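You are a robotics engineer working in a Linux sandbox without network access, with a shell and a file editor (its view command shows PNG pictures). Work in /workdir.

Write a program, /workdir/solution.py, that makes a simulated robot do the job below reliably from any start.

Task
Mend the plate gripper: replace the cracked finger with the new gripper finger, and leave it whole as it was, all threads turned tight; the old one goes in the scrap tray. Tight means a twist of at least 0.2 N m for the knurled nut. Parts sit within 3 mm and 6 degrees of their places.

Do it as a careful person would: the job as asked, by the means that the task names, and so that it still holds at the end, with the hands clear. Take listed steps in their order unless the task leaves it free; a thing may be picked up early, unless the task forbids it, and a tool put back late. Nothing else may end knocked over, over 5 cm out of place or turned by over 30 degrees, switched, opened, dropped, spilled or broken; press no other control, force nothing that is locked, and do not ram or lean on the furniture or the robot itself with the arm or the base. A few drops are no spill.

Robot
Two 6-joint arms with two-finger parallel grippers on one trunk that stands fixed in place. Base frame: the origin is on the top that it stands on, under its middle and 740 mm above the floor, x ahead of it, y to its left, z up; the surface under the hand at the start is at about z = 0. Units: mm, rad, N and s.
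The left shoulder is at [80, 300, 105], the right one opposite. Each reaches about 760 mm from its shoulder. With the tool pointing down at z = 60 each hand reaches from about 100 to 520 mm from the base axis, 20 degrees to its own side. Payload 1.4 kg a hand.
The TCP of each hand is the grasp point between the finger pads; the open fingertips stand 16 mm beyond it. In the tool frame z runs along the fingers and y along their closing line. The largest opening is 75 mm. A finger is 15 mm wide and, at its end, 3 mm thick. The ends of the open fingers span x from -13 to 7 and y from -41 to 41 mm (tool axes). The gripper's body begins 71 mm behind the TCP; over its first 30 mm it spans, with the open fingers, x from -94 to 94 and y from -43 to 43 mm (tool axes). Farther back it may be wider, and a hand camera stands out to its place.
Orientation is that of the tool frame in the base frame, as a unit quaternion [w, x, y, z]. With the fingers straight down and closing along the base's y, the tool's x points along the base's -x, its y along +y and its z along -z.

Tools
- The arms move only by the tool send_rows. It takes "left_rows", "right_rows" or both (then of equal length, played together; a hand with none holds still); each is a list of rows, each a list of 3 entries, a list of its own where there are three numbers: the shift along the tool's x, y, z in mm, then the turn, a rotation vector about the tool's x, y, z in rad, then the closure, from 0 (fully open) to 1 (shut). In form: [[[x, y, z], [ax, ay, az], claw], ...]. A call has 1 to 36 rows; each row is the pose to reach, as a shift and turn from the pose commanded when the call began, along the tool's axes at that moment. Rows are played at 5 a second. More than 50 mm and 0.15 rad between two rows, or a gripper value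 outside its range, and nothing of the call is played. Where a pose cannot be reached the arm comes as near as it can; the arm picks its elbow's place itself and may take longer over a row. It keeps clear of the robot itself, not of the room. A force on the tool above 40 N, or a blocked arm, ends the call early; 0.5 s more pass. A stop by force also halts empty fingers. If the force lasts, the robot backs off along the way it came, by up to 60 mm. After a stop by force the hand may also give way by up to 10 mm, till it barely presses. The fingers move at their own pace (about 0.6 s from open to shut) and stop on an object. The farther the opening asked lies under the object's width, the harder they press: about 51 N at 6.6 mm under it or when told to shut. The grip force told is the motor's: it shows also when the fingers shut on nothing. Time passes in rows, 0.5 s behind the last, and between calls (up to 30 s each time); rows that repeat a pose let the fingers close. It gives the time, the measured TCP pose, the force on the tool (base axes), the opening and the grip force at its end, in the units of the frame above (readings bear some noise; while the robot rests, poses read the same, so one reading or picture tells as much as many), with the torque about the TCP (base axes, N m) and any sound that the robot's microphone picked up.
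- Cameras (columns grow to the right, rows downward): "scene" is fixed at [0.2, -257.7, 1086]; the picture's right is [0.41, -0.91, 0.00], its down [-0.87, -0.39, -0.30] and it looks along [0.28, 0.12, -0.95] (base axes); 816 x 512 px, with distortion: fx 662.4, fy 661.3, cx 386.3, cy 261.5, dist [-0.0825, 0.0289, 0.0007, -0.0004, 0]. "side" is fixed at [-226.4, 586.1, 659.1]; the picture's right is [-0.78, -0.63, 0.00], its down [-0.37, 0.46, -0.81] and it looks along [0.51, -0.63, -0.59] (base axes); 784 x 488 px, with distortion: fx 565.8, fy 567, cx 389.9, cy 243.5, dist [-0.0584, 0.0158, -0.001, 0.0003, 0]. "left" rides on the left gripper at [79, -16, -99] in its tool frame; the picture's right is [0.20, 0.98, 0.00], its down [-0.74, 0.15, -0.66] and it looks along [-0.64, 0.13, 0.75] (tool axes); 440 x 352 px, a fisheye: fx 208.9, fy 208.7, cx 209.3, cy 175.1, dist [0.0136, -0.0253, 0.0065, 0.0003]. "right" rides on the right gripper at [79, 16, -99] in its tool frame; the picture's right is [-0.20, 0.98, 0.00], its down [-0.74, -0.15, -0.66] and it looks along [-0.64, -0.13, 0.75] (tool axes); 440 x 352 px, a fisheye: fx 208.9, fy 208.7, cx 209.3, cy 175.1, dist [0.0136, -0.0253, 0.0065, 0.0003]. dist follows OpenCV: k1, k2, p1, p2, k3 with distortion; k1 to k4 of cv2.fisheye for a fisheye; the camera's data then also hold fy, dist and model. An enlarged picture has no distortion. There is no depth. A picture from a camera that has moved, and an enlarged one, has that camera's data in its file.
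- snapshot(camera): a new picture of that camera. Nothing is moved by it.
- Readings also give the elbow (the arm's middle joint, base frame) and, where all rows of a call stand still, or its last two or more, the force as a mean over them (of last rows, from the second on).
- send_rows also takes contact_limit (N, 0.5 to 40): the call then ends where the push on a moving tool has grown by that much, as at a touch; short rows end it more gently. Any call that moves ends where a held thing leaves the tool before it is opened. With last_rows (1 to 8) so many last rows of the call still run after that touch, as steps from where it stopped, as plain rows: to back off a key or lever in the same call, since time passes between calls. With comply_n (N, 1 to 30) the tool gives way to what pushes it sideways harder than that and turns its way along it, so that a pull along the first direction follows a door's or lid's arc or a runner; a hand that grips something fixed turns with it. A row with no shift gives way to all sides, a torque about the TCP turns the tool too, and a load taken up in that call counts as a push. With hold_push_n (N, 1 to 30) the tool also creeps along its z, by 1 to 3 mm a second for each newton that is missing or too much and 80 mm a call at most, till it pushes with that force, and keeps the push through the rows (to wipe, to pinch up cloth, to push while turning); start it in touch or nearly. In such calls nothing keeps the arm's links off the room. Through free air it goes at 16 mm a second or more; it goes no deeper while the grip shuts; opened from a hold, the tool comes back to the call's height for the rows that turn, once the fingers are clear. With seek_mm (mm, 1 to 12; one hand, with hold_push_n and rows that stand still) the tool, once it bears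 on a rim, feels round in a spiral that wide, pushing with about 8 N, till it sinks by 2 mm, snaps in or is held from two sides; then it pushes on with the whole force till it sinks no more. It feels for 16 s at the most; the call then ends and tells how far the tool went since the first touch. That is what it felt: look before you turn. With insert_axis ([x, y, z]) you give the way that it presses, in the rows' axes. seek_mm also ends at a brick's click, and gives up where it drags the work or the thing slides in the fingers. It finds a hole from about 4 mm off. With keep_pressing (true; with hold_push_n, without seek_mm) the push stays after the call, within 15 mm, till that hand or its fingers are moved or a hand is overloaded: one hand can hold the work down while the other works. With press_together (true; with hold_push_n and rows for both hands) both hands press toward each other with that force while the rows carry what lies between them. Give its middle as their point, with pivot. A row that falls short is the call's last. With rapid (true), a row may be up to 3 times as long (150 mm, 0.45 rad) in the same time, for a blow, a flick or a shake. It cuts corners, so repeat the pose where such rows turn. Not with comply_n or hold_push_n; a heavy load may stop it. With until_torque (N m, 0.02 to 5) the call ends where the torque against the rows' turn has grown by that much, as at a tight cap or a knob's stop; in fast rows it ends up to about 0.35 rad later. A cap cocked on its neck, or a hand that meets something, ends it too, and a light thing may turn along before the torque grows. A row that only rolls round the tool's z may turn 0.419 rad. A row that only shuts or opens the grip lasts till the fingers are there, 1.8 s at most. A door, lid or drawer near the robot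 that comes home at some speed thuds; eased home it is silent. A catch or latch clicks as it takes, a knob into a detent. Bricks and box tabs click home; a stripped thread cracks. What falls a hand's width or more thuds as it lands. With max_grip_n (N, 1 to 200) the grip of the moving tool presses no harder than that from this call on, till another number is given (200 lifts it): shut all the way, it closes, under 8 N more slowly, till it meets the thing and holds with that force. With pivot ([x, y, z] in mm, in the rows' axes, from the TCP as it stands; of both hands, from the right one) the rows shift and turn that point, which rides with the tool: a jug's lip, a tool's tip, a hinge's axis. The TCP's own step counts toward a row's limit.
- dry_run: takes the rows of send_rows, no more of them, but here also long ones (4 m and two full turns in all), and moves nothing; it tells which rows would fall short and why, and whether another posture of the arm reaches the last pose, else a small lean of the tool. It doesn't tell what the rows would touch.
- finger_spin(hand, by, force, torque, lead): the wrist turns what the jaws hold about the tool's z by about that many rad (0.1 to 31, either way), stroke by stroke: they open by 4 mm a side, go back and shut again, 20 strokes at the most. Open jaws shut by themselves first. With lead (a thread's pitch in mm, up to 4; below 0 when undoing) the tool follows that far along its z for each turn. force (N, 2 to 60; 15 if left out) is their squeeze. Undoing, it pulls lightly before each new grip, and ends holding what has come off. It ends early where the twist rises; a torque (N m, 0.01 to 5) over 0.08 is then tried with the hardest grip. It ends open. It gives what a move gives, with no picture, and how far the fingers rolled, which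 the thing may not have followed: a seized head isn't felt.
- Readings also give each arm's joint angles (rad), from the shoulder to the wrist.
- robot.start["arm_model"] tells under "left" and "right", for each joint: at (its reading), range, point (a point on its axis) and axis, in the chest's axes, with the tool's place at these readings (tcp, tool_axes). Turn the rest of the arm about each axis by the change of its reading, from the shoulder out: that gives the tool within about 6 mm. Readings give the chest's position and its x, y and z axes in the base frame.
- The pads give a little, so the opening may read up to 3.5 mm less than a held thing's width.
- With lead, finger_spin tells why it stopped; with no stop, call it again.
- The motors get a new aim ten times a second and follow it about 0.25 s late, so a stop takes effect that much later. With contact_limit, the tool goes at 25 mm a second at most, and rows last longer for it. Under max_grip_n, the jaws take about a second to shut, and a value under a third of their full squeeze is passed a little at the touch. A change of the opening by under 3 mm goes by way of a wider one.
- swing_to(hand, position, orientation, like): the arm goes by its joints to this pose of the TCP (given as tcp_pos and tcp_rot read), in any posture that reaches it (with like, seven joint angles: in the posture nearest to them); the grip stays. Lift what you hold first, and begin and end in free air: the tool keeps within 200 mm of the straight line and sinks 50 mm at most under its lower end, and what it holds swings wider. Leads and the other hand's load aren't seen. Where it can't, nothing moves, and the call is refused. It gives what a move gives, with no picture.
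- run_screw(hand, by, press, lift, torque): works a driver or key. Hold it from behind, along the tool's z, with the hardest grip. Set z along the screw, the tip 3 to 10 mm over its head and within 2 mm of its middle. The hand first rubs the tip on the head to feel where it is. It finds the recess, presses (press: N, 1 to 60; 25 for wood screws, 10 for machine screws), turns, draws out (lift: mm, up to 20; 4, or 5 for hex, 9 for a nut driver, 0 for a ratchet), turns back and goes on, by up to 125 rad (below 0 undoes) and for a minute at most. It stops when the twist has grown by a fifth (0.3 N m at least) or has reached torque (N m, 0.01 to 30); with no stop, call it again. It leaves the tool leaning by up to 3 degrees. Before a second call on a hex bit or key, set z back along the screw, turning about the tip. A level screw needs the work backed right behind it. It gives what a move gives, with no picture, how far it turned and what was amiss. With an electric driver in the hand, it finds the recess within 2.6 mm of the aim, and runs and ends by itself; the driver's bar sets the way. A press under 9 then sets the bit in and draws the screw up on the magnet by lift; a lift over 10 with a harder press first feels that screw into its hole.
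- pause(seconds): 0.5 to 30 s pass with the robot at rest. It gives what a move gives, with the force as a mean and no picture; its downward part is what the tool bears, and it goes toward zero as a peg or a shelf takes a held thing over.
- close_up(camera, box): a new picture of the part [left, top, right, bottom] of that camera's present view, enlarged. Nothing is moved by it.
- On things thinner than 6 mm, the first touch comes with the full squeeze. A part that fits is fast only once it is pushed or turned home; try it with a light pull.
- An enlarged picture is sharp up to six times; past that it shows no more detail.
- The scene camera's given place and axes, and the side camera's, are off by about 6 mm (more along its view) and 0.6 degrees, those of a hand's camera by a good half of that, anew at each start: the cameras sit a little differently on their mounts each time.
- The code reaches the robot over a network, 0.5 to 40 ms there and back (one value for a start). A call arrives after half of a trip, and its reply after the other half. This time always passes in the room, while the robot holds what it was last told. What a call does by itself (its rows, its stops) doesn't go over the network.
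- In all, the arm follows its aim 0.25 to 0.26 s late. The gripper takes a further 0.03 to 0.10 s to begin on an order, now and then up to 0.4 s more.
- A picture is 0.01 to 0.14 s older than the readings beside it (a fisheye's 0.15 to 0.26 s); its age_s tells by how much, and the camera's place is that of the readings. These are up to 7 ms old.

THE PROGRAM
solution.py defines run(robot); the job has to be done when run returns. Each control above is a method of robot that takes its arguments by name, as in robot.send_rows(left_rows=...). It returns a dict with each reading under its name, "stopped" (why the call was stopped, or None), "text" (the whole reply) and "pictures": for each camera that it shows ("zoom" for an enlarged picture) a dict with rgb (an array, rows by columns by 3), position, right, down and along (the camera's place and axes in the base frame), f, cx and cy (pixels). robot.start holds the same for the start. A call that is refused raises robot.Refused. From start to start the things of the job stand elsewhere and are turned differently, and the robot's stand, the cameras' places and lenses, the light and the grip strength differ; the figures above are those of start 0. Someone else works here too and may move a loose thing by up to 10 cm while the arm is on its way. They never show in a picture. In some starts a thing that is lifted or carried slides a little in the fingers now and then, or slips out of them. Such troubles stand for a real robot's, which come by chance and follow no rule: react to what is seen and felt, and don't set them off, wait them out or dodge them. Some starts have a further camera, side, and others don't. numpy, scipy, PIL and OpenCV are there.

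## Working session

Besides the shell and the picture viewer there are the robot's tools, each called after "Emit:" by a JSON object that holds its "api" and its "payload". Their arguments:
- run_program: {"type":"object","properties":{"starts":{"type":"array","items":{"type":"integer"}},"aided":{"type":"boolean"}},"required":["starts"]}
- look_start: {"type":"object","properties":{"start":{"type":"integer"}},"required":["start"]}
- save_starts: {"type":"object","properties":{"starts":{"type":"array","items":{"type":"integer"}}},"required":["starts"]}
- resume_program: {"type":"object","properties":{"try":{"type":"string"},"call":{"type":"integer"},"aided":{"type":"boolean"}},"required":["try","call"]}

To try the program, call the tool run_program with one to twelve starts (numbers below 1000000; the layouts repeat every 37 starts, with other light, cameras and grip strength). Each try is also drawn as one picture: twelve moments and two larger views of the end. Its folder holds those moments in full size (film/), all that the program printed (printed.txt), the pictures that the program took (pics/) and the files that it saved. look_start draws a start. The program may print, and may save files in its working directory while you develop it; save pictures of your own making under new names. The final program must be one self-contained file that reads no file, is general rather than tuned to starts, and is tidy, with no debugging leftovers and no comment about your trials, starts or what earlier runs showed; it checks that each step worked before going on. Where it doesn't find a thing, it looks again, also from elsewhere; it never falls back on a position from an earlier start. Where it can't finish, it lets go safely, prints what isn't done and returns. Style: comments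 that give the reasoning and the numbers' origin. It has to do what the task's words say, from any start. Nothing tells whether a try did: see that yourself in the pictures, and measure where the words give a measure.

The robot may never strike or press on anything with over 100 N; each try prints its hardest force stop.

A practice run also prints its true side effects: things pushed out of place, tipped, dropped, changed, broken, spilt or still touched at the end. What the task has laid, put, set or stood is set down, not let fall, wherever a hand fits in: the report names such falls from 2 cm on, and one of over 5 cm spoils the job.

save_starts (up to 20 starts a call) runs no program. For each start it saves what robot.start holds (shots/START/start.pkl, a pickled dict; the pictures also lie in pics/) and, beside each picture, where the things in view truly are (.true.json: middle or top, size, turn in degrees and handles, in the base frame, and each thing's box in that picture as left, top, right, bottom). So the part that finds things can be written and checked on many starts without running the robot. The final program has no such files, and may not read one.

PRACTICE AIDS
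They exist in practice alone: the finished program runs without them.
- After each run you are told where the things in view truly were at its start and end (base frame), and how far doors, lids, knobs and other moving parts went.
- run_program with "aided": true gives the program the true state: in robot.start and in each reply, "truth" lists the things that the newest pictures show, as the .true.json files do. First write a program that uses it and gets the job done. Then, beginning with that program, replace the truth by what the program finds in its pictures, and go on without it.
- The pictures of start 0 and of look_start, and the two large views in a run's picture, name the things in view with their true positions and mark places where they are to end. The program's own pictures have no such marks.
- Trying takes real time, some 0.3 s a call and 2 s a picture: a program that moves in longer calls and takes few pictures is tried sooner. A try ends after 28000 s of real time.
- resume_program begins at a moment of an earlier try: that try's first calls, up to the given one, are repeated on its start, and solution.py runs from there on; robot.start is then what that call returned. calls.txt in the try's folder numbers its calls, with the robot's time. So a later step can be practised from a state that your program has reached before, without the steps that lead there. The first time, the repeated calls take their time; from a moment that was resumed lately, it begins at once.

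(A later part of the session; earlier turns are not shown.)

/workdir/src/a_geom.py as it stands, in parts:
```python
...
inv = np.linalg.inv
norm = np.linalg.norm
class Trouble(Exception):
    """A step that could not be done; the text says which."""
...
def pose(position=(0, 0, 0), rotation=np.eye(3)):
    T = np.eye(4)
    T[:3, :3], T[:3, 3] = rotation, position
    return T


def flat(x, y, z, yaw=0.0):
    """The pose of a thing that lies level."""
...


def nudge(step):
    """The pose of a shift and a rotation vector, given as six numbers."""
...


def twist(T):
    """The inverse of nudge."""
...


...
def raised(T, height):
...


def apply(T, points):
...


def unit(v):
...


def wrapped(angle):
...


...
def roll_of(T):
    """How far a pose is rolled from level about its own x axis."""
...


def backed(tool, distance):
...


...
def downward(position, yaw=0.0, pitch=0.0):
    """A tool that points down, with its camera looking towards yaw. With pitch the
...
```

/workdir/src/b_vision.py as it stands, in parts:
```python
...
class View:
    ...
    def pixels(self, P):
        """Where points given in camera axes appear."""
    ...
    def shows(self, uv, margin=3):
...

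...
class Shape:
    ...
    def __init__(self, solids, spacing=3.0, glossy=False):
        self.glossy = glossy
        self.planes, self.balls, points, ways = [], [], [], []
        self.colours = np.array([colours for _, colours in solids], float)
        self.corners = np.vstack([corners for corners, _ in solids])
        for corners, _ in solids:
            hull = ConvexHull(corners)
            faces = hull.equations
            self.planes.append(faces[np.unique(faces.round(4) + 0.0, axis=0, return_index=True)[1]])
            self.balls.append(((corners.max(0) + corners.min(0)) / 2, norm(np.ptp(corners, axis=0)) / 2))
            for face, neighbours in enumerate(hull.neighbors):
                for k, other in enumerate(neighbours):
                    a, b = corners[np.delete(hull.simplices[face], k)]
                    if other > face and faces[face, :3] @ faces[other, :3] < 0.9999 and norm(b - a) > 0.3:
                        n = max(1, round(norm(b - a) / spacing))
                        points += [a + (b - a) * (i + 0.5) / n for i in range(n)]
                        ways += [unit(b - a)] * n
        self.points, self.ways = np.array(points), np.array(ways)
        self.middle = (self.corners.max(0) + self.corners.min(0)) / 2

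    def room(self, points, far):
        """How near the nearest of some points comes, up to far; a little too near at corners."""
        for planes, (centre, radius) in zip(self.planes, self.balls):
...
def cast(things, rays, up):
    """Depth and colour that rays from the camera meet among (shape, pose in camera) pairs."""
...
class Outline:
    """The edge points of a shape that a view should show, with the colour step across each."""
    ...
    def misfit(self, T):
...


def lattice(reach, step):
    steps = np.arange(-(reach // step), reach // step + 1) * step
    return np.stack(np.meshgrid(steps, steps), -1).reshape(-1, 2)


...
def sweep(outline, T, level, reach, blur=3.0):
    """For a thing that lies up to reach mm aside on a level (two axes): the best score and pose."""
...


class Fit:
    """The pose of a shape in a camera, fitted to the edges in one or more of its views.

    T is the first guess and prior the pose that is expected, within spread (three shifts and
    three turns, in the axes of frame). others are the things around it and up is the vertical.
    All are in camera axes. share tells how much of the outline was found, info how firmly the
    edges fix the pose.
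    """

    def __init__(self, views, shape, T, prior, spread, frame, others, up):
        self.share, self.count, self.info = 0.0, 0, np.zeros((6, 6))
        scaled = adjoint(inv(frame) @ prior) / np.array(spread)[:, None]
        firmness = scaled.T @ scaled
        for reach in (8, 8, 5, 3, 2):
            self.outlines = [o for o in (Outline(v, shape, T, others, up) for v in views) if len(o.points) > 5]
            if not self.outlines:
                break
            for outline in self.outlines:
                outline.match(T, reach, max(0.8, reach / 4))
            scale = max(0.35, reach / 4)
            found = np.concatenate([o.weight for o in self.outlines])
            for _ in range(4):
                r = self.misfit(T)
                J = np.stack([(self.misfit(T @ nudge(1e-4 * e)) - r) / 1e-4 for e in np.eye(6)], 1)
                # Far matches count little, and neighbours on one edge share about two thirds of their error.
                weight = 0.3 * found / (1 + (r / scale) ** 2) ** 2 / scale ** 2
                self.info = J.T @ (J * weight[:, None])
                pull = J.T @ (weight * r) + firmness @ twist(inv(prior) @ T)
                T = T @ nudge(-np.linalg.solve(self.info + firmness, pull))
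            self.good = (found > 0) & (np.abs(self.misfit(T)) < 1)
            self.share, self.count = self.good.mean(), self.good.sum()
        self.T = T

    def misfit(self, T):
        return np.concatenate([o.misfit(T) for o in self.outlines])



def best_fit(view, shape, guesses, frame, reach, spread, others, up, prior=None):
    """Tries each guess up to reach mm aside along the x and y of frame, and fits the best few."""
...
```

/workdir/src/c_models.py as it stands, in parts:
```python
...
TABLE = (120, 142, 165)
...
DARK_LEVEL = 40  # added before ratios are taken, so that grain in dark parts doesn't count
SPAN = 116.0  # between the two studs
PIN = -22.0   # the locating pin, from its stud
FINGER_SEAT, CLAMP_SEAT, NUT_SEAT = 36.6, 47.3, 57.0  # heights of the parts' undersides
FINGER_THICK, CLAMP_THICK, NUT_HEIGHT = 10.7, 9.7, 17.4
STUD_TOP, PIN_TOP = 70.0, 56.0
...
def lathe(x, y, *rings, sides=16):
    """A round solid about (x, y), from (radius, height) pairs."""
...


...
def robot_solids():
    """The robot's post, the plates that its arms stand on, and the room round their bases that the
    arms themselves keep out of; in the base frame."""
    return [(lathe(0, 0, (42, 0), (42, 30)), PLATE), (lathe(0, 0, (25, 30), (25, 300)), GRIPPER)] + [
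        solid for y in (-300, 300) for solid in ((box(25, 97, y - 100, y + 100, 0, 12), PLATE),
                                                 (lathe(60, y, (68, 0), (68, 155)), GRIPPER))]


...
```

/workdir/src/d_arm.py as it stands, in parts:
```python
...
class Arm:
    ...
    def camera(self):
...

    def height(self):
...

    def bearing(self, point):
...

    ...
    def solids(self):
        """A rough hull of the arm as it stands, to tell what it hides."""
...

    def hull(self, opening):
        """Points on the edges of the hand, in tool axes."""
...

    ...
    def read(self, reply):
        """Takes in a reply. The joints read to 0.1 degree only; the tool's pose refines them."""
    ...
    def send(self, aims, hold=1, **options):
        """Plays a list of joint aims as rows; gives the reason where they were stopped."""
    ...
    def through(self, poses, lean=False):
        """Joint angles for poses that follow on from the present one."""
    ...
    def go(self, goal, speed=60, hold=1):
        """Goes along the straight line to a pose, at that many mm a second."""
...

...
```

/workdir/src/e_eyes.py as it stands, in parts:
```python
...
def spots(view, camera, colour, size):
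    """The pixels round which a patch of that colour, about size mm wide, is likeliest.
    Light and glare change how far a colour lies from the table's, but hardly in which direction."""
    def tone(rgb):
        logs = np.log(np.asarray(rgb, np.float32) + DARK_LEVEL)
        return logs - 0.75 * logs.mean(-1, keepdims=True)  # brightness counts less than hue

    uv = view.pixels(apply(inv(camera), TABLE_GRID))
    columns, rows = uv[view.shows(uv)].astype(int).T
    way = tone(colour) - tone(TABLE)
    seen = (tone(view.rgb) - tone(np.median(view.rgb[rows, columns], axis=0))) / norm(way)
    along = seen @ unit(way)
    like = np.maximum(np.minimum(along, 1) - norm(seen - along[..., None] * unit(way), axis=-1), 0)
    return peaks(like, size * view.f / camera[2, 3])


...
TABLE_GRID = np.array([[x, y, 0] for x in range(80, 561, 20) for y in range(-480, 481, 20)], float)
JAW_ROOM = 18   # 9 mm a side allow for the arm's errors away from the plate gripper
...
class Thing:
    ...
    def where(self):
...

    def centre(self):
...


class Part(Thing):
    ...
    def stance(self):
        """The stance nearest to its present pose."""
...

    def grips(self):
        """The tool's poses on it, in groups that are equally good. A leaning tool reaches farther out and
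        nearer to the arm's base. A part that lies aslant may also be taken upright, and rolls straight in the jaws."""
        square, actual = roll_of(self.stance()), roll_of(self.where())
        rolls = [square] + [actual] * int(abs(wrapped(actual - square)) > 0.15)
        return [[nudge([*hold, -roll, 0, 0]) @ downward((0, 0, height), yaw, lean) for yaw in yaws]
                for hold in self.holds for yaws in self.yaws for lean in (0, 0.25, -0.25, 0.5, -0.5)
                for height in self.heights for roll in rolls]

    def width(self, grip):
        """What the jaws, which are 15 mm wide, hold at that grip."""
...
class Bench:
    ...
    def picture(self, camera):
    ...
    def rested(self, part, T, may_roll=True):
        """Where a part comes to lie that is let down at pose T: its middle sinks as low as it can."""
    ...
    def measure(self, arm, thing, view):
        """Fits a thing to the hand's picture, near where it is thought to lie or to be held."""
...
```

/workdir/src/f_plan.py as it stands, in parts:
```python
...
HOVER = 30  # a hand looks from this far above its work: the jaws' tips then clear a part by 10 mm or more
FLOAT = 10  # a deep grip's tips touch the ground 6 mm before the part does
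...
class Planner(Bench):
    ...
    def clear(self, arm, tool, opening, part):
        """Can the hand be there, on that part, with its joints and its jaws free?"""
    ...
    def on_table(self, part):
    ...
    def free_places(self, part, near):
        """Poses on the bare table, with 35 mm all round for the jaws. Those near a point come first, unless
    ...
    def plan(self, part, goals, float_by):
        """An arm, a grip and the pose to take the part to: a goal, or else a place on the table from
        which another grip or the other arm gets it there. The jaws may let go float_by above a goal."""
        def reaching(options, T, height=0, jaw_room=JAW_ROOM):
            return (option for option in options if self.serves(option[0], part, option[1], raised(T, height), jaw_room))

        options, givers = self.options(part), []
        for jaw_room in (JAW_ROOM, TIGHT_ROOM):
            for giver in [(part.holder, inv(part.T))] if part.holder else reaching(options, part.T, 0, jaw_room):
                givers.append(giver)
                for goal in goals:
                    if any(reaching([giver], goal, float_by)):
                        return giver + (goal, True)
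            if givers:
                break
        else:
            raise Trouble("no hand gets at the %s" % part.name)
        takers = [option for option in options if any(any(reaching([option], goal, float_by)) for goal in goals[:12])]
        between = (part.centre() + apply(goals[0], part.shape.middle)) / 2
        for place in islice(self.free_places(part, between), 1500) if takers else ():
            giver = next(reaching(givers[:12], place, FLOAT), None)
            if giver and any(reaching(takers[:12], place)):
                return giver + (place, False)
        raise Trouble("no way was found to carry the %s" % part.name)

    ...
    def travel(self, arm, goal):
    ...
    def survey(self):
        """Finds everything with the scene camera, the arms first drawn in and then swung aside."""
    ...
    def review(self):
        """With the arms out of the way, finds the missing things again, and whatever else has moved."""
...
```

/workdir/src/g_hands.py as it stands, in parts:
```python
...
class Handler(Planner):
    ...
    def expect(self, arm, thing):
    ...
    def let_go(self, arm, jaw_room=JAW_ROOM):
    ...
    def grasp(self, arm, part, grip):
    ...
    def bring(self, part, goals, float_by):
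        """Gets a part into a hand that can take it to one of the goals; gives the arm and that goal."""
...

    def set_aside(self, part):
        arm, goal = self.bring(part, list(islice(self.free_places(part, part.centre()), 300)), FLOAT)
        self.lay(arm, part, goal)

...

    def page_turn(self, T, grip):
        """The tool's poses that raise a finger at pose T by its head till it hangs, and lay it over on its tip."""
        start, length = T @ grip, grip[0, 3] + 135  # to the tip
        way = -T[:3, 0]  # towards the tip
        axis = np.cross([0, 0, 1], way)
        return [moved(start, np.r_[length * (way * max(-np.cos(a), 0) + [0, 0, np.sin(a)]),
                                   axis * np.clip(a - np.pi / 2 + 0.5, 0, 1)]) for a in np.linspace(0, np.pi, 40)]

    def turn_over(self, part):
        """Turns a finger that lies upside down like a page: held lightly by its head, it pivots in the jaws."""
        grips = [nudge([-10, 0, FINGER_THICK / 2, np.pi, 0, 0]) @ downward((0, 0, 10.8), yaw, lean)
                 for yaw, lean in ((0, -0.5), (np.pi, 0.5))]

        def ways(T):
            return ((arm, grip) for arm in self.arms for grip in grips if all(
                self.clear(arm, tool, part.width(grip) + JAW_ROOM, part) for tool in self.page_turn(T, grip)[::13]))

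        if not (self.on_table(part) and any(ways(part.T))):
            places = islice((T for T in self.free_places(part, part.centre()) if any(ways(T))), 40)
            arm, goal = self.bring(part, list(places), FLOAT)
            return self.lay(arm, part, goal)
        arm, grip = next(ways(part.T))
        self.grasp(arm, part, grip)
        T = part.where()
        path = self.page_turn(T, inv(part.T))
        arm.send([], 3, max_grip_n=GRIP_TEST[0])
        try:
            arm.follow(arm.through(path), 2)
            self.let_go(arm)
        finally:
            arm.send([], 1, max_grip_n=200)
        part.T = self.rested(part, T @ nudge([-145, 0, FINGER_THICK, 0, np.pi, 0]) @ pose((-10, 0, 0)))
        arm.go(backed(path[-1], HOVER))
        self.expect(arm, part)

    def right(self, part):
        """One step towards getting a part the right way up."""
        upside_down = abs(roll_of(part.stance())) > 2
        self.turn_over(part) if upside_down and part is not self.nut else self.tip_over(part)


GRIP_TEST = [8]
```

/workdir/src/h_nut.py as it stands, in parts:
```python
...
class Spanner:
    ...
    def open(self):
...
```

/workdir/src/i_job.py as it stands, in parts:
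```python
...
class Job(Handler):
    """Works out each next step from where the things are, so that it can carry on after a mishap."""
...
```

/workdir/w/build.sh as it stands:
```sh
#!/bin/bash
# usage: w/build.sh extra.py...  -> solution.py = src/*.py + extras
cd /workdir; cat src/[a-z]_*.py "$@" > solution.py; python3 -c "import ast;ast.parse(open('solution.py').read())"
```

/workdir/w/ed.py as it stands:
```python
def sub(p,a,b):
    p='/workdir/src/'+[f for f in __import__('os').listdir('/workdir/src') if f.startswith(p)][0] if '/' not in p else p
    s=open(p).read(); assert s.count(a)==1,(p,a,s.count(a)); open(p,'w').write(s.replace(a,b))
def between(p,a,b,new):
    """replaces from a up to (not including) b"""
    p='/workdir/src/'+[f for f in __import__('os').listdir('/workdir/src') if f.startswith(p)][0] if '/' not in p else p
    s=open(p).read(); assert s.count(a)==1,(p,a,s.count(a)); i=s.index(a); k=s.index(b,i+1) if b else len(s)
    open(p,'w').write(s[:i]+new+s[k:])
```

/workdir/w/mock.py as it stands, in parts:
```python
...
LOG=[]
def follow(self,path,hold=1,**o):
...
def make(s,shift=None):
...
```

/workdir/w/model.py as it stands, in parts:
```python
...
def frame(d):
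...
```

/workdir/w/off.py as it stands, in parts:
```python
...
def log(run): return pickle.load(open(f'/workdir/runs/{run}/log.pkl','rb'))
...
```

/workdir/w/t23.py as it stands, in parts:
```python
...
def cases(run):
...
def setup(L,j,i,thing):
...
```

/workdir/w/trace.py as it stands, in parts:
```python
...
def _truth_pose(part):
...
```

View /tmp/m.png

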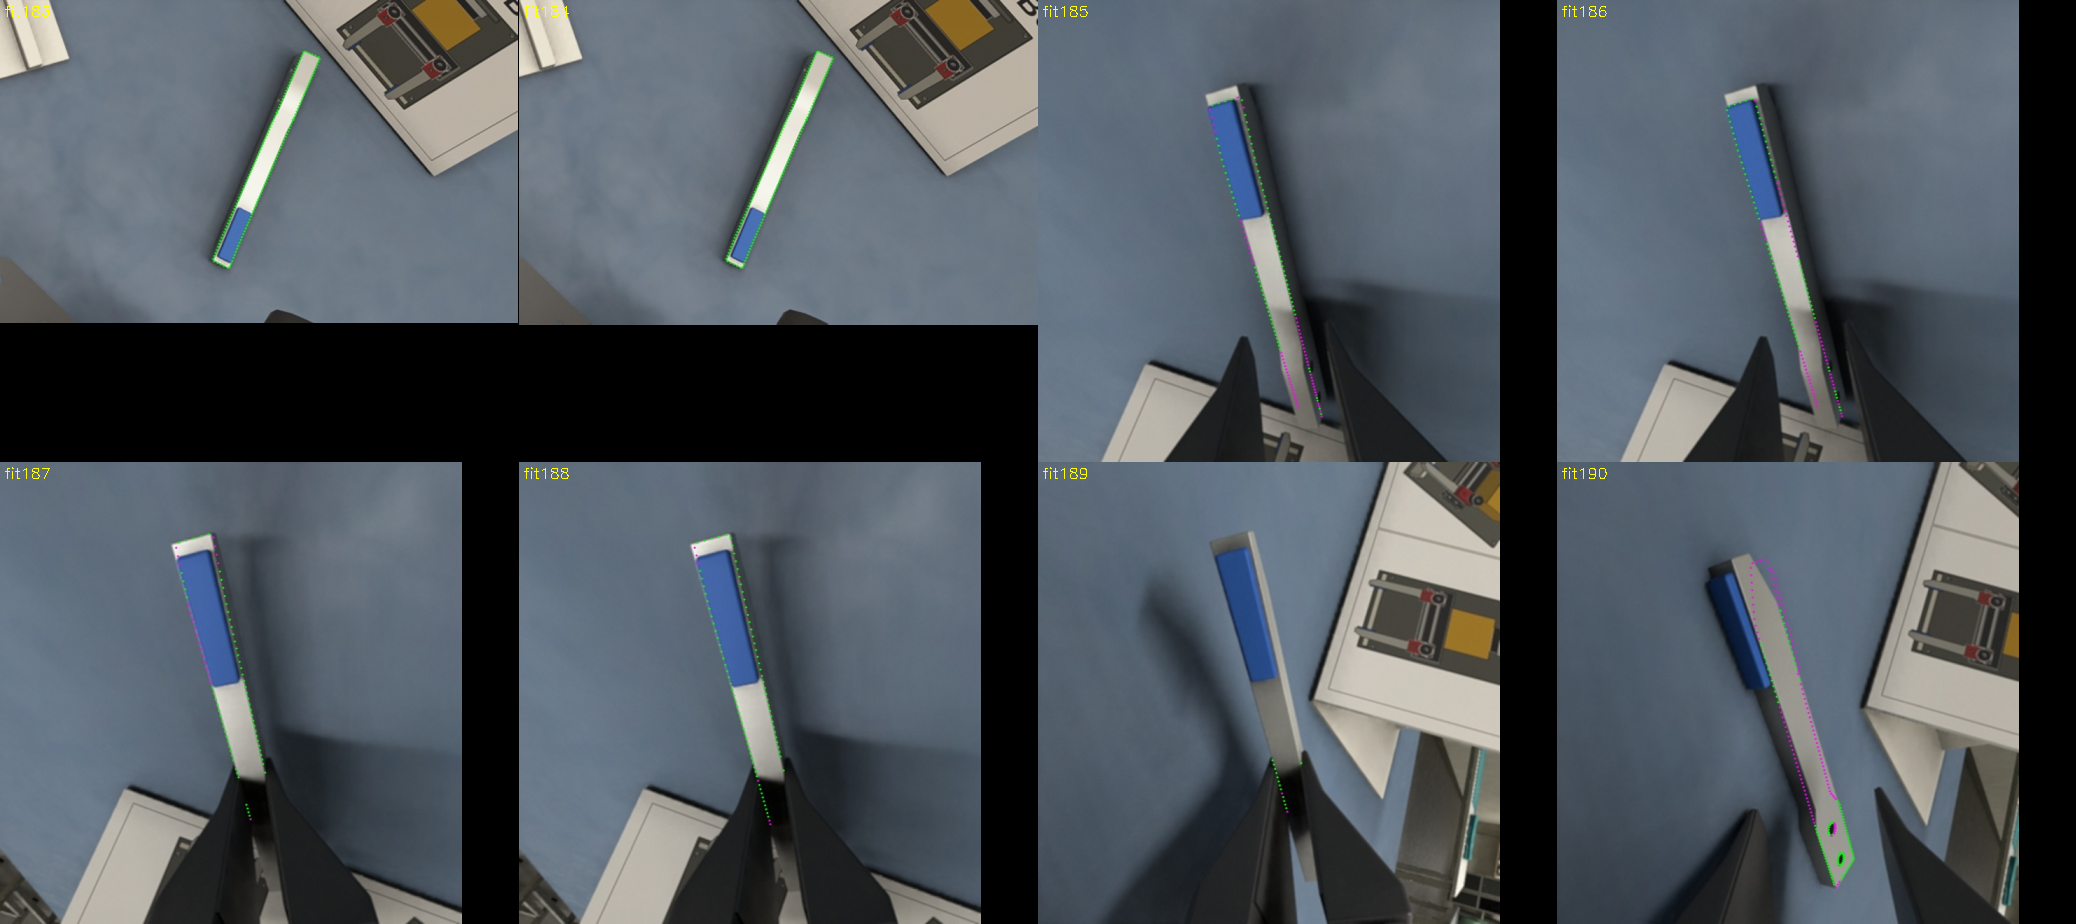

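```bash
cd /workdir; cat w/t23.py; du -sh runs; df -h . | tail -1; ls -la runs/034_start1/log.pkl
```

```text
# replay of measure() on logged looks, variants of the edge strength
exec(open('/workdir/w/off.py').read())
import sys
def cases(run):
    L=log(run)
    class R: start=L[0][2]
    j=Job(R()); out=[]
    for i,(n,k,r) in enumerate(L):
        if n=='close_up' and k['camera']!='scene' and '_arms' in r and L[i-1][0]=='pause':
            a=['right','left'].index(k['camera']); tool,eye,op=r['_arms'][a]; cam=tool@eye; lens=j.arms[a].lens
            for t,(_,T) in zip(j.things,r['_things']):
                if T is None: continue
                size=np.array(lens.rgb.shape[1::-1]); uv=lens.pixels(apply(inv(cam)@T,t.shape.corners))
                low=np.clip(uv.min(0)-20,0,size-70); b=np.r_[low,np.clip(uv.max(0)+20,low+70,size)].astype(int)
                if abs(b-k['box']).max()<(14 if t is j.tray else 2): out.append((i,t))
    return L,j,out
def setup(L,j,i,thing):
    n,k,r=L[i]; a=['right','left'].index(k['camera']); tool,eye,op=r['_arms'][a]; arm=j.arms[a]
    st=[tool]; arm.tool=lambda q=None: st[0]; arm.eye=eye; arm.opening=op; arm.calibrated=True
    arm.learn=lambda t,n: st.__setitem__(0,t)
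    for t,(_,T) in zip(j.things,r['_things']): t.T=T; t.holder=None
    if L[i-1][2][k['camera']+'_grip_force']>20: thing.T=thing.held=inv(tool)@thing.T; thing.holder=arm
    view=View(r['pictures']['zoom'],1/(0.5+thing.margin/3)*apply(inv(tool@eye)@thing.where(),thing.shape.corners)[:,2].mean())
    if L[i+1][0]=='snapshot':
        j.picture=lambda c: View(L[i+1][2]['pictures'][c]); j.locate(arm,[view])
    return arm,view
FIT=[None]; _b=best_fit
def best_fit(*a,**k): FIT[0]=_b(*a,**k); return FIT[0]
def wshare(f):
    w=np.minimum(np.concatenate([o.size for o in f.outlines]),1.0); return (w*f.good).sum()/w.sum()
if __name__=='__main__':
  for run in sys.argv[1:]:
    L,j,C=cases(run); print(run)
    for i,t in C:
        if 'nut' in t.name or i>700: continue
        arm,view=setup(L,j,i,t); T0=t.T.copy(); line='%d %s %s'%(i,t.name[:5],'H' if t.holder else ' '); res=[]
        for gl in (False,True):
            t.shape.glossy=gl; t.T=T0.copy(); j.measure(arm,t,view); f=FIT[0]; res.append(f.T)
            line+=' | %.2f w%.2f'%(f.share,wshare(f))
            if not t.holder and not j.on_stud(T0):
                t.T=pose(arm.camera()[:3,0]*[30,30,0])@T0; j.measure(arm,t,view); f=FIT[0]
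                if f and f.outlines: line+=' (%.2f w%.2f)'%(f.share,wshare(f))
        t.shape.glossy=False
        print(line,' diff %.1f'%norm(apply(res[0],t.shape.corners)-apply(res[1],t.shape.corners),axis=1).max())
5.6G	runs
/dev/vda        252G  7.3G   74G   9% /
-rw-r--r-- 1 agent agent 78397914 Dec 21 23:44 runs/034_start1/log.pkl
```

```bash
cd /workdir; python3 - <<'EOF'
exec(open('/workdir/w/ed.py').read())
sub('b_','''        self.middle = (self.corners.max(0) + self.corners.min(0)) / 2
''','''        self.middle = (self.corners.max(0) + self.corners.min(0)) / 2
        # Points well inside each solid that is more than a spot.
        self.cores = [(corners + corners.mean(0)) / 2 for corners, _ in solids if np.ptp(corners, axis=0).min() > 1]
''')
sub('b_','''def lattice(reach, step):''','''def tone(rgb, dull=1.0):
    """Log colour, with that share of its brightness taken out."""
    logs = np.log(np.asarray(rgb, np.float32) + DARK_LEVEL)
    return logs - dull * logs.mean(-1, keepdims=True)


def discord(view, shape, T, others, up):
    """How far the picture's hue is from a shape's own, in the worst of its solids. Light and glare make up to 1."""
    worst = 0.0
    for core in shape.cores:
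        P = apply(T, core)
        uv, (depth, colour) = view.pixels(P), cast([(shape, T)], unit(P), up)
        seen = view.shows(uv) & (depth < cast(others, unit(P), up)[0])
        if seen.sum() > 3:
            columns, rows = uv[seen].round().astype(int).T
            own = tone(colour[seen])
            off = norm(tone(view.rgb[rows, columns]) - own, axis=1)
            worst = max(worst, np.median(off / (0.3 + 0.2 * norm(own, axis=1))))
    return worst


def lattice(reach, step):''')
sub('b_','''np.concatenate([o.misfit(T) for o in self.outlines])



''','''np.concatenate([o.misfit(T) for o in self.outlines])


''')
between('e_','    def tone(rgb):','    uv = view.pixels(apply(inv(camera), TABLE_GRID))','')
sub('e_','''    way = tone(colour) - tone(TABLE)
    seen = (tone(view.rgb) - tone(np.median(view.rgb[rows, columns], axis=0))) / norm(way)
''','''    way = tone(colour, 0.75) - tone(TABLE, 0.75)  # brightness counts less than hue
    seen = (tone(view.rgb, 0.75) - tone(np.median(view.rgb[rows, columns], axis=0), 0.75)) / norm(way)
''')
EOF
cat > w/t31.py <<'EOF'
exec(open('/workdir/w/t23.py').read().split("if __name__")[0])
REC=[]
def best_fit(view,shape,guesses,frame,reach,spread,others,up,prior=None):
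    f=_b(view,shape,guesses,frame,reach,spread,others,up,prior); REC.append((f,view,others,up)); return f
for run in sys.argv[1:]:
    L,j,C=cases(run); out={}
    for i,t in C:
        if t not in j.parts: continue
        arm,view=setup(L,j,i,t); REC.clear(); T0=t.T.copy(); ok=j.measure(arm,t,view); f,view,others,up=REC[0]
        if not f: continue
        s='%.2f/%.1f'%(f.share,discord(view,t.shape,f.T,others,up))
        if len(REC)>1 and REC[1][0] and t.T is not None and not np.allclose(t.T,(arm.eye if t.holder else arm.camera())@f.T) and ok:
            g=REC[1][0]; s+='>%.2f(%s)'%(g.share,' '.join('%.0f'%x for x in twist(inv(f.T)@g.T)*[1,1,1,57,57,57]))
        out.setdefault(t.name[:3]+('H' if t.holder else ''),[]).append(s)
    print(run)
    for k in sorted(out): print('  ',k,' '.join(out[k]))
EOF
time (echo 034_start1 034_start3 034_start6 034_start22 034_start28 034_start36 | xargs -P2 -n3 python3 w/t31.py)
```

```text
034_start22
   cla 0.85/0.3 0.89/0.3 0.96/0.3 0.93/0.3 0.92/0.2 0.93/0.3 0.88/0.2 0.92/0.3 0.85/0.3
   claH 0.90/0.5 0.88/0.5 0.91/0.5 0.90/0.5 0.90/0.4 0.88/0.4 0.93/0.4 0.89/0.4 0.89/0.4 0.92/0.4 0.86/0.4 0.87/0.4 0.86/0.5 0.89/0.5 0.88/0.5 0.86/0.5 0.96/0.4 0.90/0.4 0.87/0.4 0.92/0.4 0.89/0.4 0.90/0.4 0.86/0.5 0.91/0.5 0.87/0.5 0.93/0.5 0.85/0.4 0.89/0.5
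   cra 0.86/0.5 0.86/0.5 0.88/0.5
   craH 0.96/0.5 0.79/0.5
   knu 0.71/0.1 0.67/0.1 0.67/0.1 0.80/0.1 0.78/0.1 0.72/0.1
   knuH 0.84/0.1 0.62/0.1 0.63/0.1 0.74/0.1 0.74/0.1 0.77/0.1
   new 0.80/0.4 0.78/0.4 0.84/0.4
   newH 0.89/0.4 0.97/0.4 0.97/0.4 0.95/0.4 0.98/0.4 0.96/0.4
034_start28
   cla 0.80/0.3 0.77/0.2>0.99(-0 0 -1 1 2 0)
   claH 0.87/0.6 0.88/0.5
   cra 0.88/0.5 0.85/0.5 0.68/0.5
   craH 0.82/0.5 0.69/0.5
   knu 0.65/0.1 0.48/0.1
   knuH 0.70/0.1 0.59/0.1
   new 0.65/0.4 0.66/0.3
   newH 0.85/0.3
034_start36
   cla 0.83/0.4 0.98/0.4 0.95/0.4 0.96/0.5 0.91/0.4
   claH 0.96/0.6 0.93/0.6 0.99/0.7 0.94/0.6 0.88/0.6 0.94/0.6 0.96/0.5 0.97/0.5 0.92/0.5 0.88/0.6
   cra 0.88/0.6 0.68/0.7
   craH 0.89/0.4 0.75/0.4
   knu 0.66/0.1 0.82/0.1 0.69/0.1 0.76/0.1 0.78/0.1 0.76/0.1 0.64/0.1
   knuH 0.74/0.1 0.67/0.1 0.75/0.1 0.66/0.1 0.71/0.1 0.72/0.1 0.81/0.1 0.77/0.1 0.78/0.1
   new 0.86/0.3 0.89/0.3 0.87/0.3
   newH 0.81/0.3 0.96/0.3 0.92/0.3 0.88/0.3 0.96/0.3 0.94/0.3 0.86/0.3
034_start1
   cla 0.81/0.4 0.89/0.4 0.92/0.4 0.92/0.4 0.90/0.4 0.86/0.4
   claH 0.98/0.6 0.88/0.6 0.95/0.6 0.69/0.5>0.97(5 -1 -5 0 -4 1) 0.73/0.5>0.93(5 -1 -5 1 -4 1) 0.77/0.5>0.93(4 -1 -4 0 -4 1) 0.73/0.6>0.92(4 -1 -4 1 -4 1) 0.71/0.6>0.91(4 -1 -4 0 -4 1) 0.73/0.6>0.92(4 -1 -4 0 -4 1) 0.72/0.6>0.91(4 -1 -4 1 -4 1) 0.71/0.6>0.93(4 -1 -4 2 -4 1) 0.92/0.6 0.96/0.6 0.96/0.6 0.98/0.6 0.82/0.5
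   cra 0.80/0.4 0.84/0.5
   craH 0.93/0.3 0.97/0.3
   knu 0.70/0.0 0.69/0.0 0.69/0.0 0.68/0.0 0.74/0.0 0.75/0.0 0.74/0.0
   knuH 0.79/0.0 0.68/0.0 0.67/0.0 0.73/0.0 0.72/0.0 0.75/0.0
   new 0.79/0.4 0.78/0.4 0.87/0.4
   newH 0.83/0.5 0.96/0.4 0.99/0.4 0.95/0.4 0.98/0.4 0.96/0.4 0.95/0.4 0.84/0.4 0.84/0.4
034_start3
   cla 0.92/0.4 0.88/0.4 0.86/0.4 0.78/0.5
   claH 0.74/0.6 0.92/0.6 0.97/0.5 0.76/0.7 0.79/0.5 0.91/0.4 0.76/0.4
   cra 0.68/0.6 0.83/0.6 0.84/0.5
   craH 0.78/0.1 0.54/0.1>0.89(1 -0 -2 3 -9 1) 0.71/0.4
   knu 0.62/0.0 0.75/0.0 0.73/0.0 0.74/0.0 0.60/0.0 0.60/0.1 0.71/0.0 0.68/0.0 0.54/0.0
   knuH 0.54/0.0 0.65/0.0 0.59/0.0 0.71/0.0 0.72/0.0 0.73/0.0 0.63/0.0
   new 0.74/0.4 0.78/0.5 0.70/0.3
   newH 0.74/0.2 0.76/0.2 0.77/0.2 0.75/0.2 0.76/0.2 0.75/0.2 0.74/0.2 0.85/0.2 0.70/0.2
034_start6
   cla 0.90/0.3 0.96/0.3 0.94/0.3 0.95/0.3 0.86/0.3
   claH 0.93/0.5 0.91/0.5 0.95/0.5 0.93/0.5 0.92/0.6 0.93/0.6 0.88/0.5
   cra 0.80/0.5 0.86/0.5 0.75/0.6
   craH 0.82/0.5 0.81/0.5
   knu 0.62/0.1 0.63/0.1 0.61/0.1 0.59/0.1 0.80/0.1 0.74/0.1 0.69/0.1
   knuH 0.75/0.1 0.65/0.1 0.64/0.1 0.77/0.1 0.76/0.1 0.77/0.1 0.78/0.1
   new 0.72/0.5 0.88/0.5 0.98/0.5 0.92/0.5 0.93/0.4 0.92/0.4 0.92/0.5
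   newH 0.84/0.5 0.89/0.4 0.89/0.4 0.85/0.4 0.87/0.4 0.91/0.4 0.87/0.4 0.85/0.5 0.89/0.4 0.95/0.5 0.90/0.4 0.90/0.4 0.89/0.5 0.93/0.5 0.92/0.4 0.96/0.5 0.88/0.4
real	1m48.156s
user	3m7.580s
sys	0m1.855s
```

```bash
cd /workdir; python3 - <<'EOF'
exec(open('/workdir/w/ed.py').read())
between('b_','def best_fit(',None,'''def best_fit(view, shape, guesses, frame, reach, spread, others, up, prior=None, most=4):
    """Tries each guess up to reach mm aside along the x and y of frame, and fits the best few."""
    outlines = [(Outline(view, shape, T, others, up), T) for T in guesses]
    trials = [sweep(outline, T, frame[:3, :2].T, reach) for outline, T in outlines if len(outline.points) > 15]
    starts = [T for _, T in sorted(trials, key=lambda trial: -trial[0])[:most]] + [prior] * (prior is not None)
    fits = [Fit([view], shape, T, T if prior is None else prior, spread, frame, others, up) for T in starts]
    return max(fits, key=lambda fit: (fit.hued, fit.count * fit.share), default=None)
''')
sub('b_','''        self.T = T

    def misfit(self, T):
        return np.concatenate''','''        self.T = T
        self.hued = not shape.glossy or discord(views[0], shape, T, others, up) < 1

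    def misfit(self, T):
        return np.concatenate''')
sub('b_','''    edges fix the pose.
''','''    edges fix the pose. A glossy shape's edges say nothing of its colours; hued tells whether they are right.
''')
sub('c_','lathe(60, y, (68, 0), (68, 155))','lathe(60, y, (68, 0), (68, 220))')
EOF
cat > /tmp/t.py <<'EOF'
exec(open('/workdir/w/mock.py').read().split("if __name__")[0])
j,d=make(28); j.survey(); part=j.new
for a in j.arms: a.calibrated=True
grips = [nudge([-10, 0, FINGER_THICK / 2, np.pi, 0, 0]) @ downward((0, 0, 10.8), yaw, lean) for yaw, lean in ((0, -0.5), (np.pi, 0.5))]
arm=j.arms[0]; j.leaflet.T=None; j.rest.T=None; j.unit.T=flat(2000,0,0)
for r in (220,260,300,340,380):
  for yaw in np.arange(8)*np.pi/4:
    T=flat(60+r,-300,0,yaw)@part.stances[3]; s=''
    for g in grips:
        s+=' '+''.join('o' if j.clear(arm,t,42,part) else '.' for t in j.page_turn(T,g)[::3])
    print(r,round(np.degrees(yaw)),s)
t=j.page_turn(T,grips[0])[0]; print(apply(t,arm.hull(42))[:,2].min(), t)
t=j.page_turn(T,grips[1])[0]; print(apply(t,arm.hull(42))[:,2].min(), t)
EOF
python3 /tmp/t.py
```

```text
220 0  .......oo..... ..............
220 45  oo....ooooooo. ...........ooo
220 90  oooooooooo.... ......oooooooo
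220 135  ooooooo....... .ooooooo....oo
220 180  .............. .......o......
220 225  ooooooo....... .ooooooo....oo
220 270  oooooooooo.... ......oooooooo
220 315  oo....ooooooo. ...........ooo
260 0  .......ooo.... ..............
260 45  o......oooooo. ...........ooo
260 90  oooooooooo.... .....ooooooooo
260 135  oooooo........ .ooooooo......
260 180  .............. ......oo......
260 225  oooooo........ .ooooooo......
260 270  oooooooooo.... .....ooooooooo
260 315  o......oooooo. ...........ooo
300 0  .......oooooo. ..............
300 45  .......oooooo. ...........ooo
300 90  oooooooooo.... .....ooooooooo
300 135  .............. .ooooooo......
300 180  .............. .oooooo.......
300 225  .............. .ooooooo......
300 270  oooooooooo.... .....ooooooooo
300 315  .......oooooo. ...........ooo
340 0  .......oooooo. ..............
340 45  .......oooooo. ............oo
340 90  oooo..ooooo... .ooo..oooooooo
340 135  .............. .oooooo.......
340 180  .............. .oooooo.......
340 225  .............. .oooooo.......
340 270  oooo..ooooo... .ooo..oooooooo
340 315  .......oooooo. ............oo
380 0  ........ooooo. ..............
380 45  ........ooooo. ..............
380 90  oooo...oo.oo.. .ooo...ooooooo
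380 135  .............. .oooooo.......
380 180  .............. .oooooo.......
380 225  .............. .oooooo.......
380 270  oooo...oo.oo.. .ooo...ooooooo
380 315  ........ooooo. ..............
1.9864591079474732 [[  -0.62    0.71   -0.34  476.63]
 [   0.62    0.71    0.34 -336.63]
 [   0.48   -0.     -0.88   16.17]
 [   0.      0.      0.      1.  ]]
0.4396978294511218 [[   0.62   -0.71   -0.34  476.63]
 [  -0.62   -0.71    0.34 -336.63]
 [  -0.48    0.     -0.88   16.17]
 [   0.      0.      0.      1.  ]]
```

```bash
cd /workdir; python3 - <<'EOF'
exec(open('/workdir/w/ed.py').read())
between('g_','    def page_turn(self, T, grip):','    def right(self, part):','''    def turn_over(self, part):
        """Turns a finger over like a page. Held lightly by its head, it pivots in the jaws: it is raised till it
        hangs, and is then laid over about its tip, so that the head comes to where the tip was."""
        grips = [nudge([HEAD, 0, FINGER_THICK / 2, roll_of(part.stance()), 0, 0]) @ downward((0, 0, 10.8), yaw)
                 for yaw in (0, np.pi)]

        def arc(T, grip):
            return [pose((HEAD - TIP) * (T[:3, 0] * min(np.cos(a), 0) + [0, 0, np.sin(a)])) @ T @ grip
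                    for a in np.linspace(0, np.pi, 41)]

        def ways(T):
            return ((arm, grip) for arm in self.arms for grip in grips if all(
                self.clear(arm, tool, part.width(grip) + JAW_ROOM, part) for tool in arc(T, grip)[::10]))

        if not (self.on_table(part) and any(ways(part.T))):
            return self.set_aside(part, lambda T: any(ways(T)))
        arm, grip = next(ways(part.T))
        self.grasp(arm, part, grip)
        T = part.where()
        path = arc(T, inv(part.T))
        arm.send([], 3, max_grip_n=GRIP_TEST[0])
        try:
            arm.follow(arm.through(path), 2)
            self.let_go(arm)
        finally:
            arm.send([], 1, max_grip_n=200)
        part.T = self.rested(part, T @ nudge([HEAD + TIP, 0, FINGER_THICK, 0, np.pi, 0]))
        arm.go(backed(path[-1], HOVER))
        self.expect(arm, part)

''')
sub('g_','''    def set_aside(self, part):
        arm, goal = self.bring(part, list(islice(self.free_places(part, part.centre()), 300)), FLOAT)
''','''    def set_aside(self, part, suits=None):
        places = list(islice(filter(suits, islice(self.free_places(part, part.centre()), 1500)), 40 if suits else 300))
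        arm, goal = self.bring(part, places, FLOAT)
''') if False else None
sub('g_','''    def set_aside(self, part):
        arm, goal = self.bring(part, list(islice(self.free_places(part, part.centre()), 300)), FLOAT)
''','''    def set_aside(self, part, suits=lambda T: True):
        arm, goal = self.bring(part, list(filter(suits, islice(self.free_places(part, part.centre()), 300))), FLOAT)
''')
sub('c_','''PIN = -22.0   # the locating pin, from its stud
''','''PIN = -22.0   # the locating pin, from its stud
HEAD, TIP = -10.0, -135.0  # of a finger, likewise
''')
sub('f_','''        options, givers = self.options(part), []
''','''        if not goals:
            raise Trouble("there is no room for the %s" % part.name)
        options, givers = self.options(part), []
''')
sub('e_','''        rolls = [square] + [actual] * int(abs(wrapped(actual - square)) > 0.15)
''','''        rolls = [actual, square] if abs(wrapped(actual - square)) < 0.35 else [square, actual]
''')
EOF
cat > w/x31.py <<'EOF'

# press-drag and page-turn experiment
CAP=900
def show(j,tag):
    j.picture('scene'); print(tag,'believed',j.new.centre().round(),round(np.degrees(roll_of(j.new.where()))),'true',_truth_pose(j.new),'t',j.robot.clock)
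def press_drag(j,part,press):
    arm=j.arms[0]; yaw=arm.bearing(part.centre()); hold=apply(part.T,[-57.5,-1,FINGER_THICK])
    tool=downward(hold+[0,0,14.2],yaw); arm.grip(30); j.travel(arm,raised(tool,25)); j.expect(arm,part); arm.grip(0)
    hold=apply(part.T,[-57.5,-1,FINGER_THICK]); tool=downward(hold+[0,0,14.2],yaw)
    arm.go(raised(tool,6)); arm.go(raised(tool,-press),20,2); show(j,'pressed dz %.1f'%(arm.height()-tool[2,3]))
    way=part.T[:3,1]*30*np.sign(-part.T[:2,1]@(part.centre()[:2]-[330,-300]))
    arm.follow(arm.through([pose(way*k/6)@raised(tool,-press) for k in range(1,7)]),2)
    part.T=pose(way)@part.T; show(j,'dragged %s dz %.1f'%(way.round(),arm.height()-tool[2,3])); arm.go(raised(arm.tool(),30)); arm.grip(30)
def run(robot):
    j=Job(robot); j.survey(); part=j.new
    def attempt(f):
        try: f()
        except Lost as e:
            j.missing.update(e.args); j.review()
    attempt(lambda: j.turn_over(part)); show(j,'laid')
    for g in (8,15,5,8):
        GRIP_TEST[0]=g
        for _ in range(2):
            before=part.stance(); attempt(lambda: j.turn_over(part)); show(j,'turn grip %d'%g)
            if part.stance() is not before: break
    for press in (4,8):
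        attempt(lambda: press_drag(j,part,press)); j.missing.add(part); j.review(); show(j,'found')
EOF
cat > /tmp/t.py <<'EOF'
exec(open('/workdir/w/mock.py').read().split("if __name__")[0])
for s in (28,4,21,3):
  j,d=make(s); j.survey(); part=j.new
  for k in range(3):
    t=time.time(); j.turn_over(part); print(s,LOG,part.centre(),roll_of(part.T),'%.0fs'%(time.time()-t)); LOG.clear()
EOF
python3 /tmp/t.py; w/build.sh w/x31.py w/devhook.py w/trace.py
```

```text
28 ['new>l'] [440.   360.     5.37] 0.0 12sTraceback (most recent call last):
  File "/tmp/t.py", line 5, in <module>
    t=time.time(); j.turn_over(part); print(s,LOG,part.centre(),roll_of(part.T),'%.0fs'%(time.time()-t)); LOG.clear()
                   ~~~~~~~~~~~^^^^^^
  File "<string>", line 156, in turn_over
  File "<string>", line 144, in send
  File "<string>", line 137, in anchor
AttributeError: 'R' object has no attribute 'Refused'
```

Emit:
{"api": "run_program", "payload": {"starts": [4,21,1], "aided": true}}

```text
start 4: the program ran to its end; ended at 476 s after 237 calls; force stops 0; side effects: none; picture: runs/036_start4/film.png
truly, at the start (base frame, mm): gripper finger middle [257.0, 8.0, 42.0], turned 90.0 degrees; finger clamp middle [307.0, 8.0, 52.0], turned -90.0 degrees; gripper finger middle [196.0, -202.0, 23.0], turned -117.0 degrees; finger clamp middle [307.0, -108.0, 52.0], turned -90.0 degrees; knurled nut middle [318.0, 8.0, 65.0], turned -90.0 degrees; knurled nut middle [318.0, -108.0, 65.0], turned -90.0 degrees; cracked finger middle [257.0, -108.0, 42.0], turned -90.0 degrees; scrap top [217.0, 131.0, 4.0], turned -81.0 degrees; leaflet middle [555.0, -344.0, 133.0], turned -78.0 degrees; spares rest middle [197.0, -203.0, 9.0], turned -117.0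 degrees; scrap tray middle [217.0, 131.0, 15.0], turned -81.0 degrees
truly, at the end (base frame, mm): gripper finger middle [257.0, 8.0, 42.0], turned 90.0 degrees; finger clamp middle [307.0, 8.0, 52.0], turned -90.0 degrees; gripper finger middle [284.0, -372.0, 6.0], turned -26.0 degrees; finger clamp middle [307.0, -108.0, 52.0], turned -90.0 degrees; knurled nut middle [318.0, 8.0, 65.0], turned -90.0 degrees; knurled nut middle [318.0, -108.0, 65.0], turned -89.0 degrees; cracked finger middle [257.0, -108.0, 42.0], turned -90.0 degrees; scrap top [217.0, 131.0, 4.0], turned -81.0 degrees; spares rest middle [197.0, -203.0, 9.0], turned -117.0 degrees; scrap tray middle [217.0, 131.0, 15.0], turned -81.0 degrees
found believed [ 291. -370.    7.] 3 true ([284.0, -372.0, 6.0], -26.0, 0) t 452.6

start 21: the program ran to its end; ended at 573 s after 251 calls; force stops 0; side effects: none; picture: runs/036_start21/film.png
truly, at the start (base frame, mm): gripper finger middle [157.0, -42.0, 42.0], turned 90.0 degrees; finger clamp middle [207.0, -42.0, 52.0], turned -90.0 degrees; gripper finger middle [312.0, -261.0, 23.0], turned -103.0 degrees; finger clamp middle [207.0, -158.0, 52.0], turned -90.0 degrees; knurled nut middle [218.0, -42.0, 65.0], turned -90.0 degrees; knurled nut middle [218.0, -158.0, 65.0], turned -90.0 degrees; cracked finger middle [157.0, -158.0, 42.0], turned -90.0 degrees; scrap top [191.0, 141.0, 4.0], turned -60.0 degrees; leaflet middle [529.0, -362.0, 133.0], turned -92.0 degrees; spares rest middle [314.0, -261.0, 9.0], turned -103.0 degrees; scrap tray middle [191.0, 141.0, 15.0], turned -60.0 degrees
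truly, at the end (base frame, mm): gripper finger middle [157.0, -42.0, 42.0], turned 90.0 degrees; finger clamp middle [207.0, -42.0, 52.0], turned -90.0 degrees; gripper finger middle [234.0, -355.0, 6.0], turned -100.0 degrees; finger clamp middle [207.0, -158.0, 52.0], turned -90.0 degrees; knurled nut middle [218.0, -42.0, 65.0], turned -90.0 degrees; knurled nut middle [218.0, -158.0, 65.0], turned -90.0 degrees; cracked finger middle [157.0, -158.0, 42.0], turned -90.0 degrees; scrap top [191.0, 141.0, 4.0], turned -60.0 degrees; spares rest middle [314.0, -261.0, 9.0], turned -103.0 degrees; scrap tray middle [191.0, 141.0, 15.0], turned -60.0 degrees
found believed [ 232. -360.    6.] 3 true ([234.0, -355.0, 6.0], -100.0, 0) t 510.0

start 1: the program ran to its end; ended at 556 s after 180 calls; force stops 0; side effects: none; picture: runs/036_start1/film.png
truly, at the start (base frame, mm): gripper finger middle [257.0, 8.0, 42.0], turned 90.0 degrees; finger clamp middle [307.0, 8.0, 52.0], turned -90.0 degrees; gripper finger middle [302.0, -218.0, 23.0], turned -97.0 degrees; finger clamp middle [307.0, -108.0, 52.0], turned -90.0 degrees; knurled nut middle [318.0, 8.0, 65.0], turned -90.0 degrees; knurled nut middle [318.0, -108.0, 65.0], turned -90.0 degrees; cracked finger middle [257.0, -108.0, 42.0], turned -90.0 degrees; scrap top [211.0, 155.0, 4.0], turned -112.0 degrees; spares rest middle [304.0, -219.0, 9.0], turned -97.0 degrees; leaflet middle [600.0, -306.0, 133.0], turned -93.0 degrees; scrap tray middle [211.0, 155.0, 15.0], turned -112.0 degrees
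truly, at the end (base frame, mm): gripper finger middle [257.0, 8.0, 42.0], turned 90.0 degrees; finger clamp middle [307.0, 8.0, 52.0], turned -90.0 degrees; gripper finger middle [170.0, -282.0, 6.0], turned -101.0 degrees; finger clamp middle [307.0, -108.0, 52.0], turned -90.0 degrees; knurled nut middle [318.0, 8.0, 65.0], turned -90.0 degrees; knurled nut middle [318.0, -108.0, 65.0], turned -90.0 degrees; cracked finger middle [257.0, -108.0, 42.0], turned -90.0 degrees; scrap top [211.0, 155.0, 4.0], turned -112.0 degrees; spares rest middle [304.0, -219.0, 9.0], turned -97.0 degrees; scrap tray middle [211.0, 155.0, 15.0], turned -112.0 degrees; leaflet middle [600.0, -306.0, 133.0], turned -93.0 degrees
found believed [212.  -8.  58.] -69 true ([257.0, 8.0, 42.0], 90.0, 180) t 320.7
```

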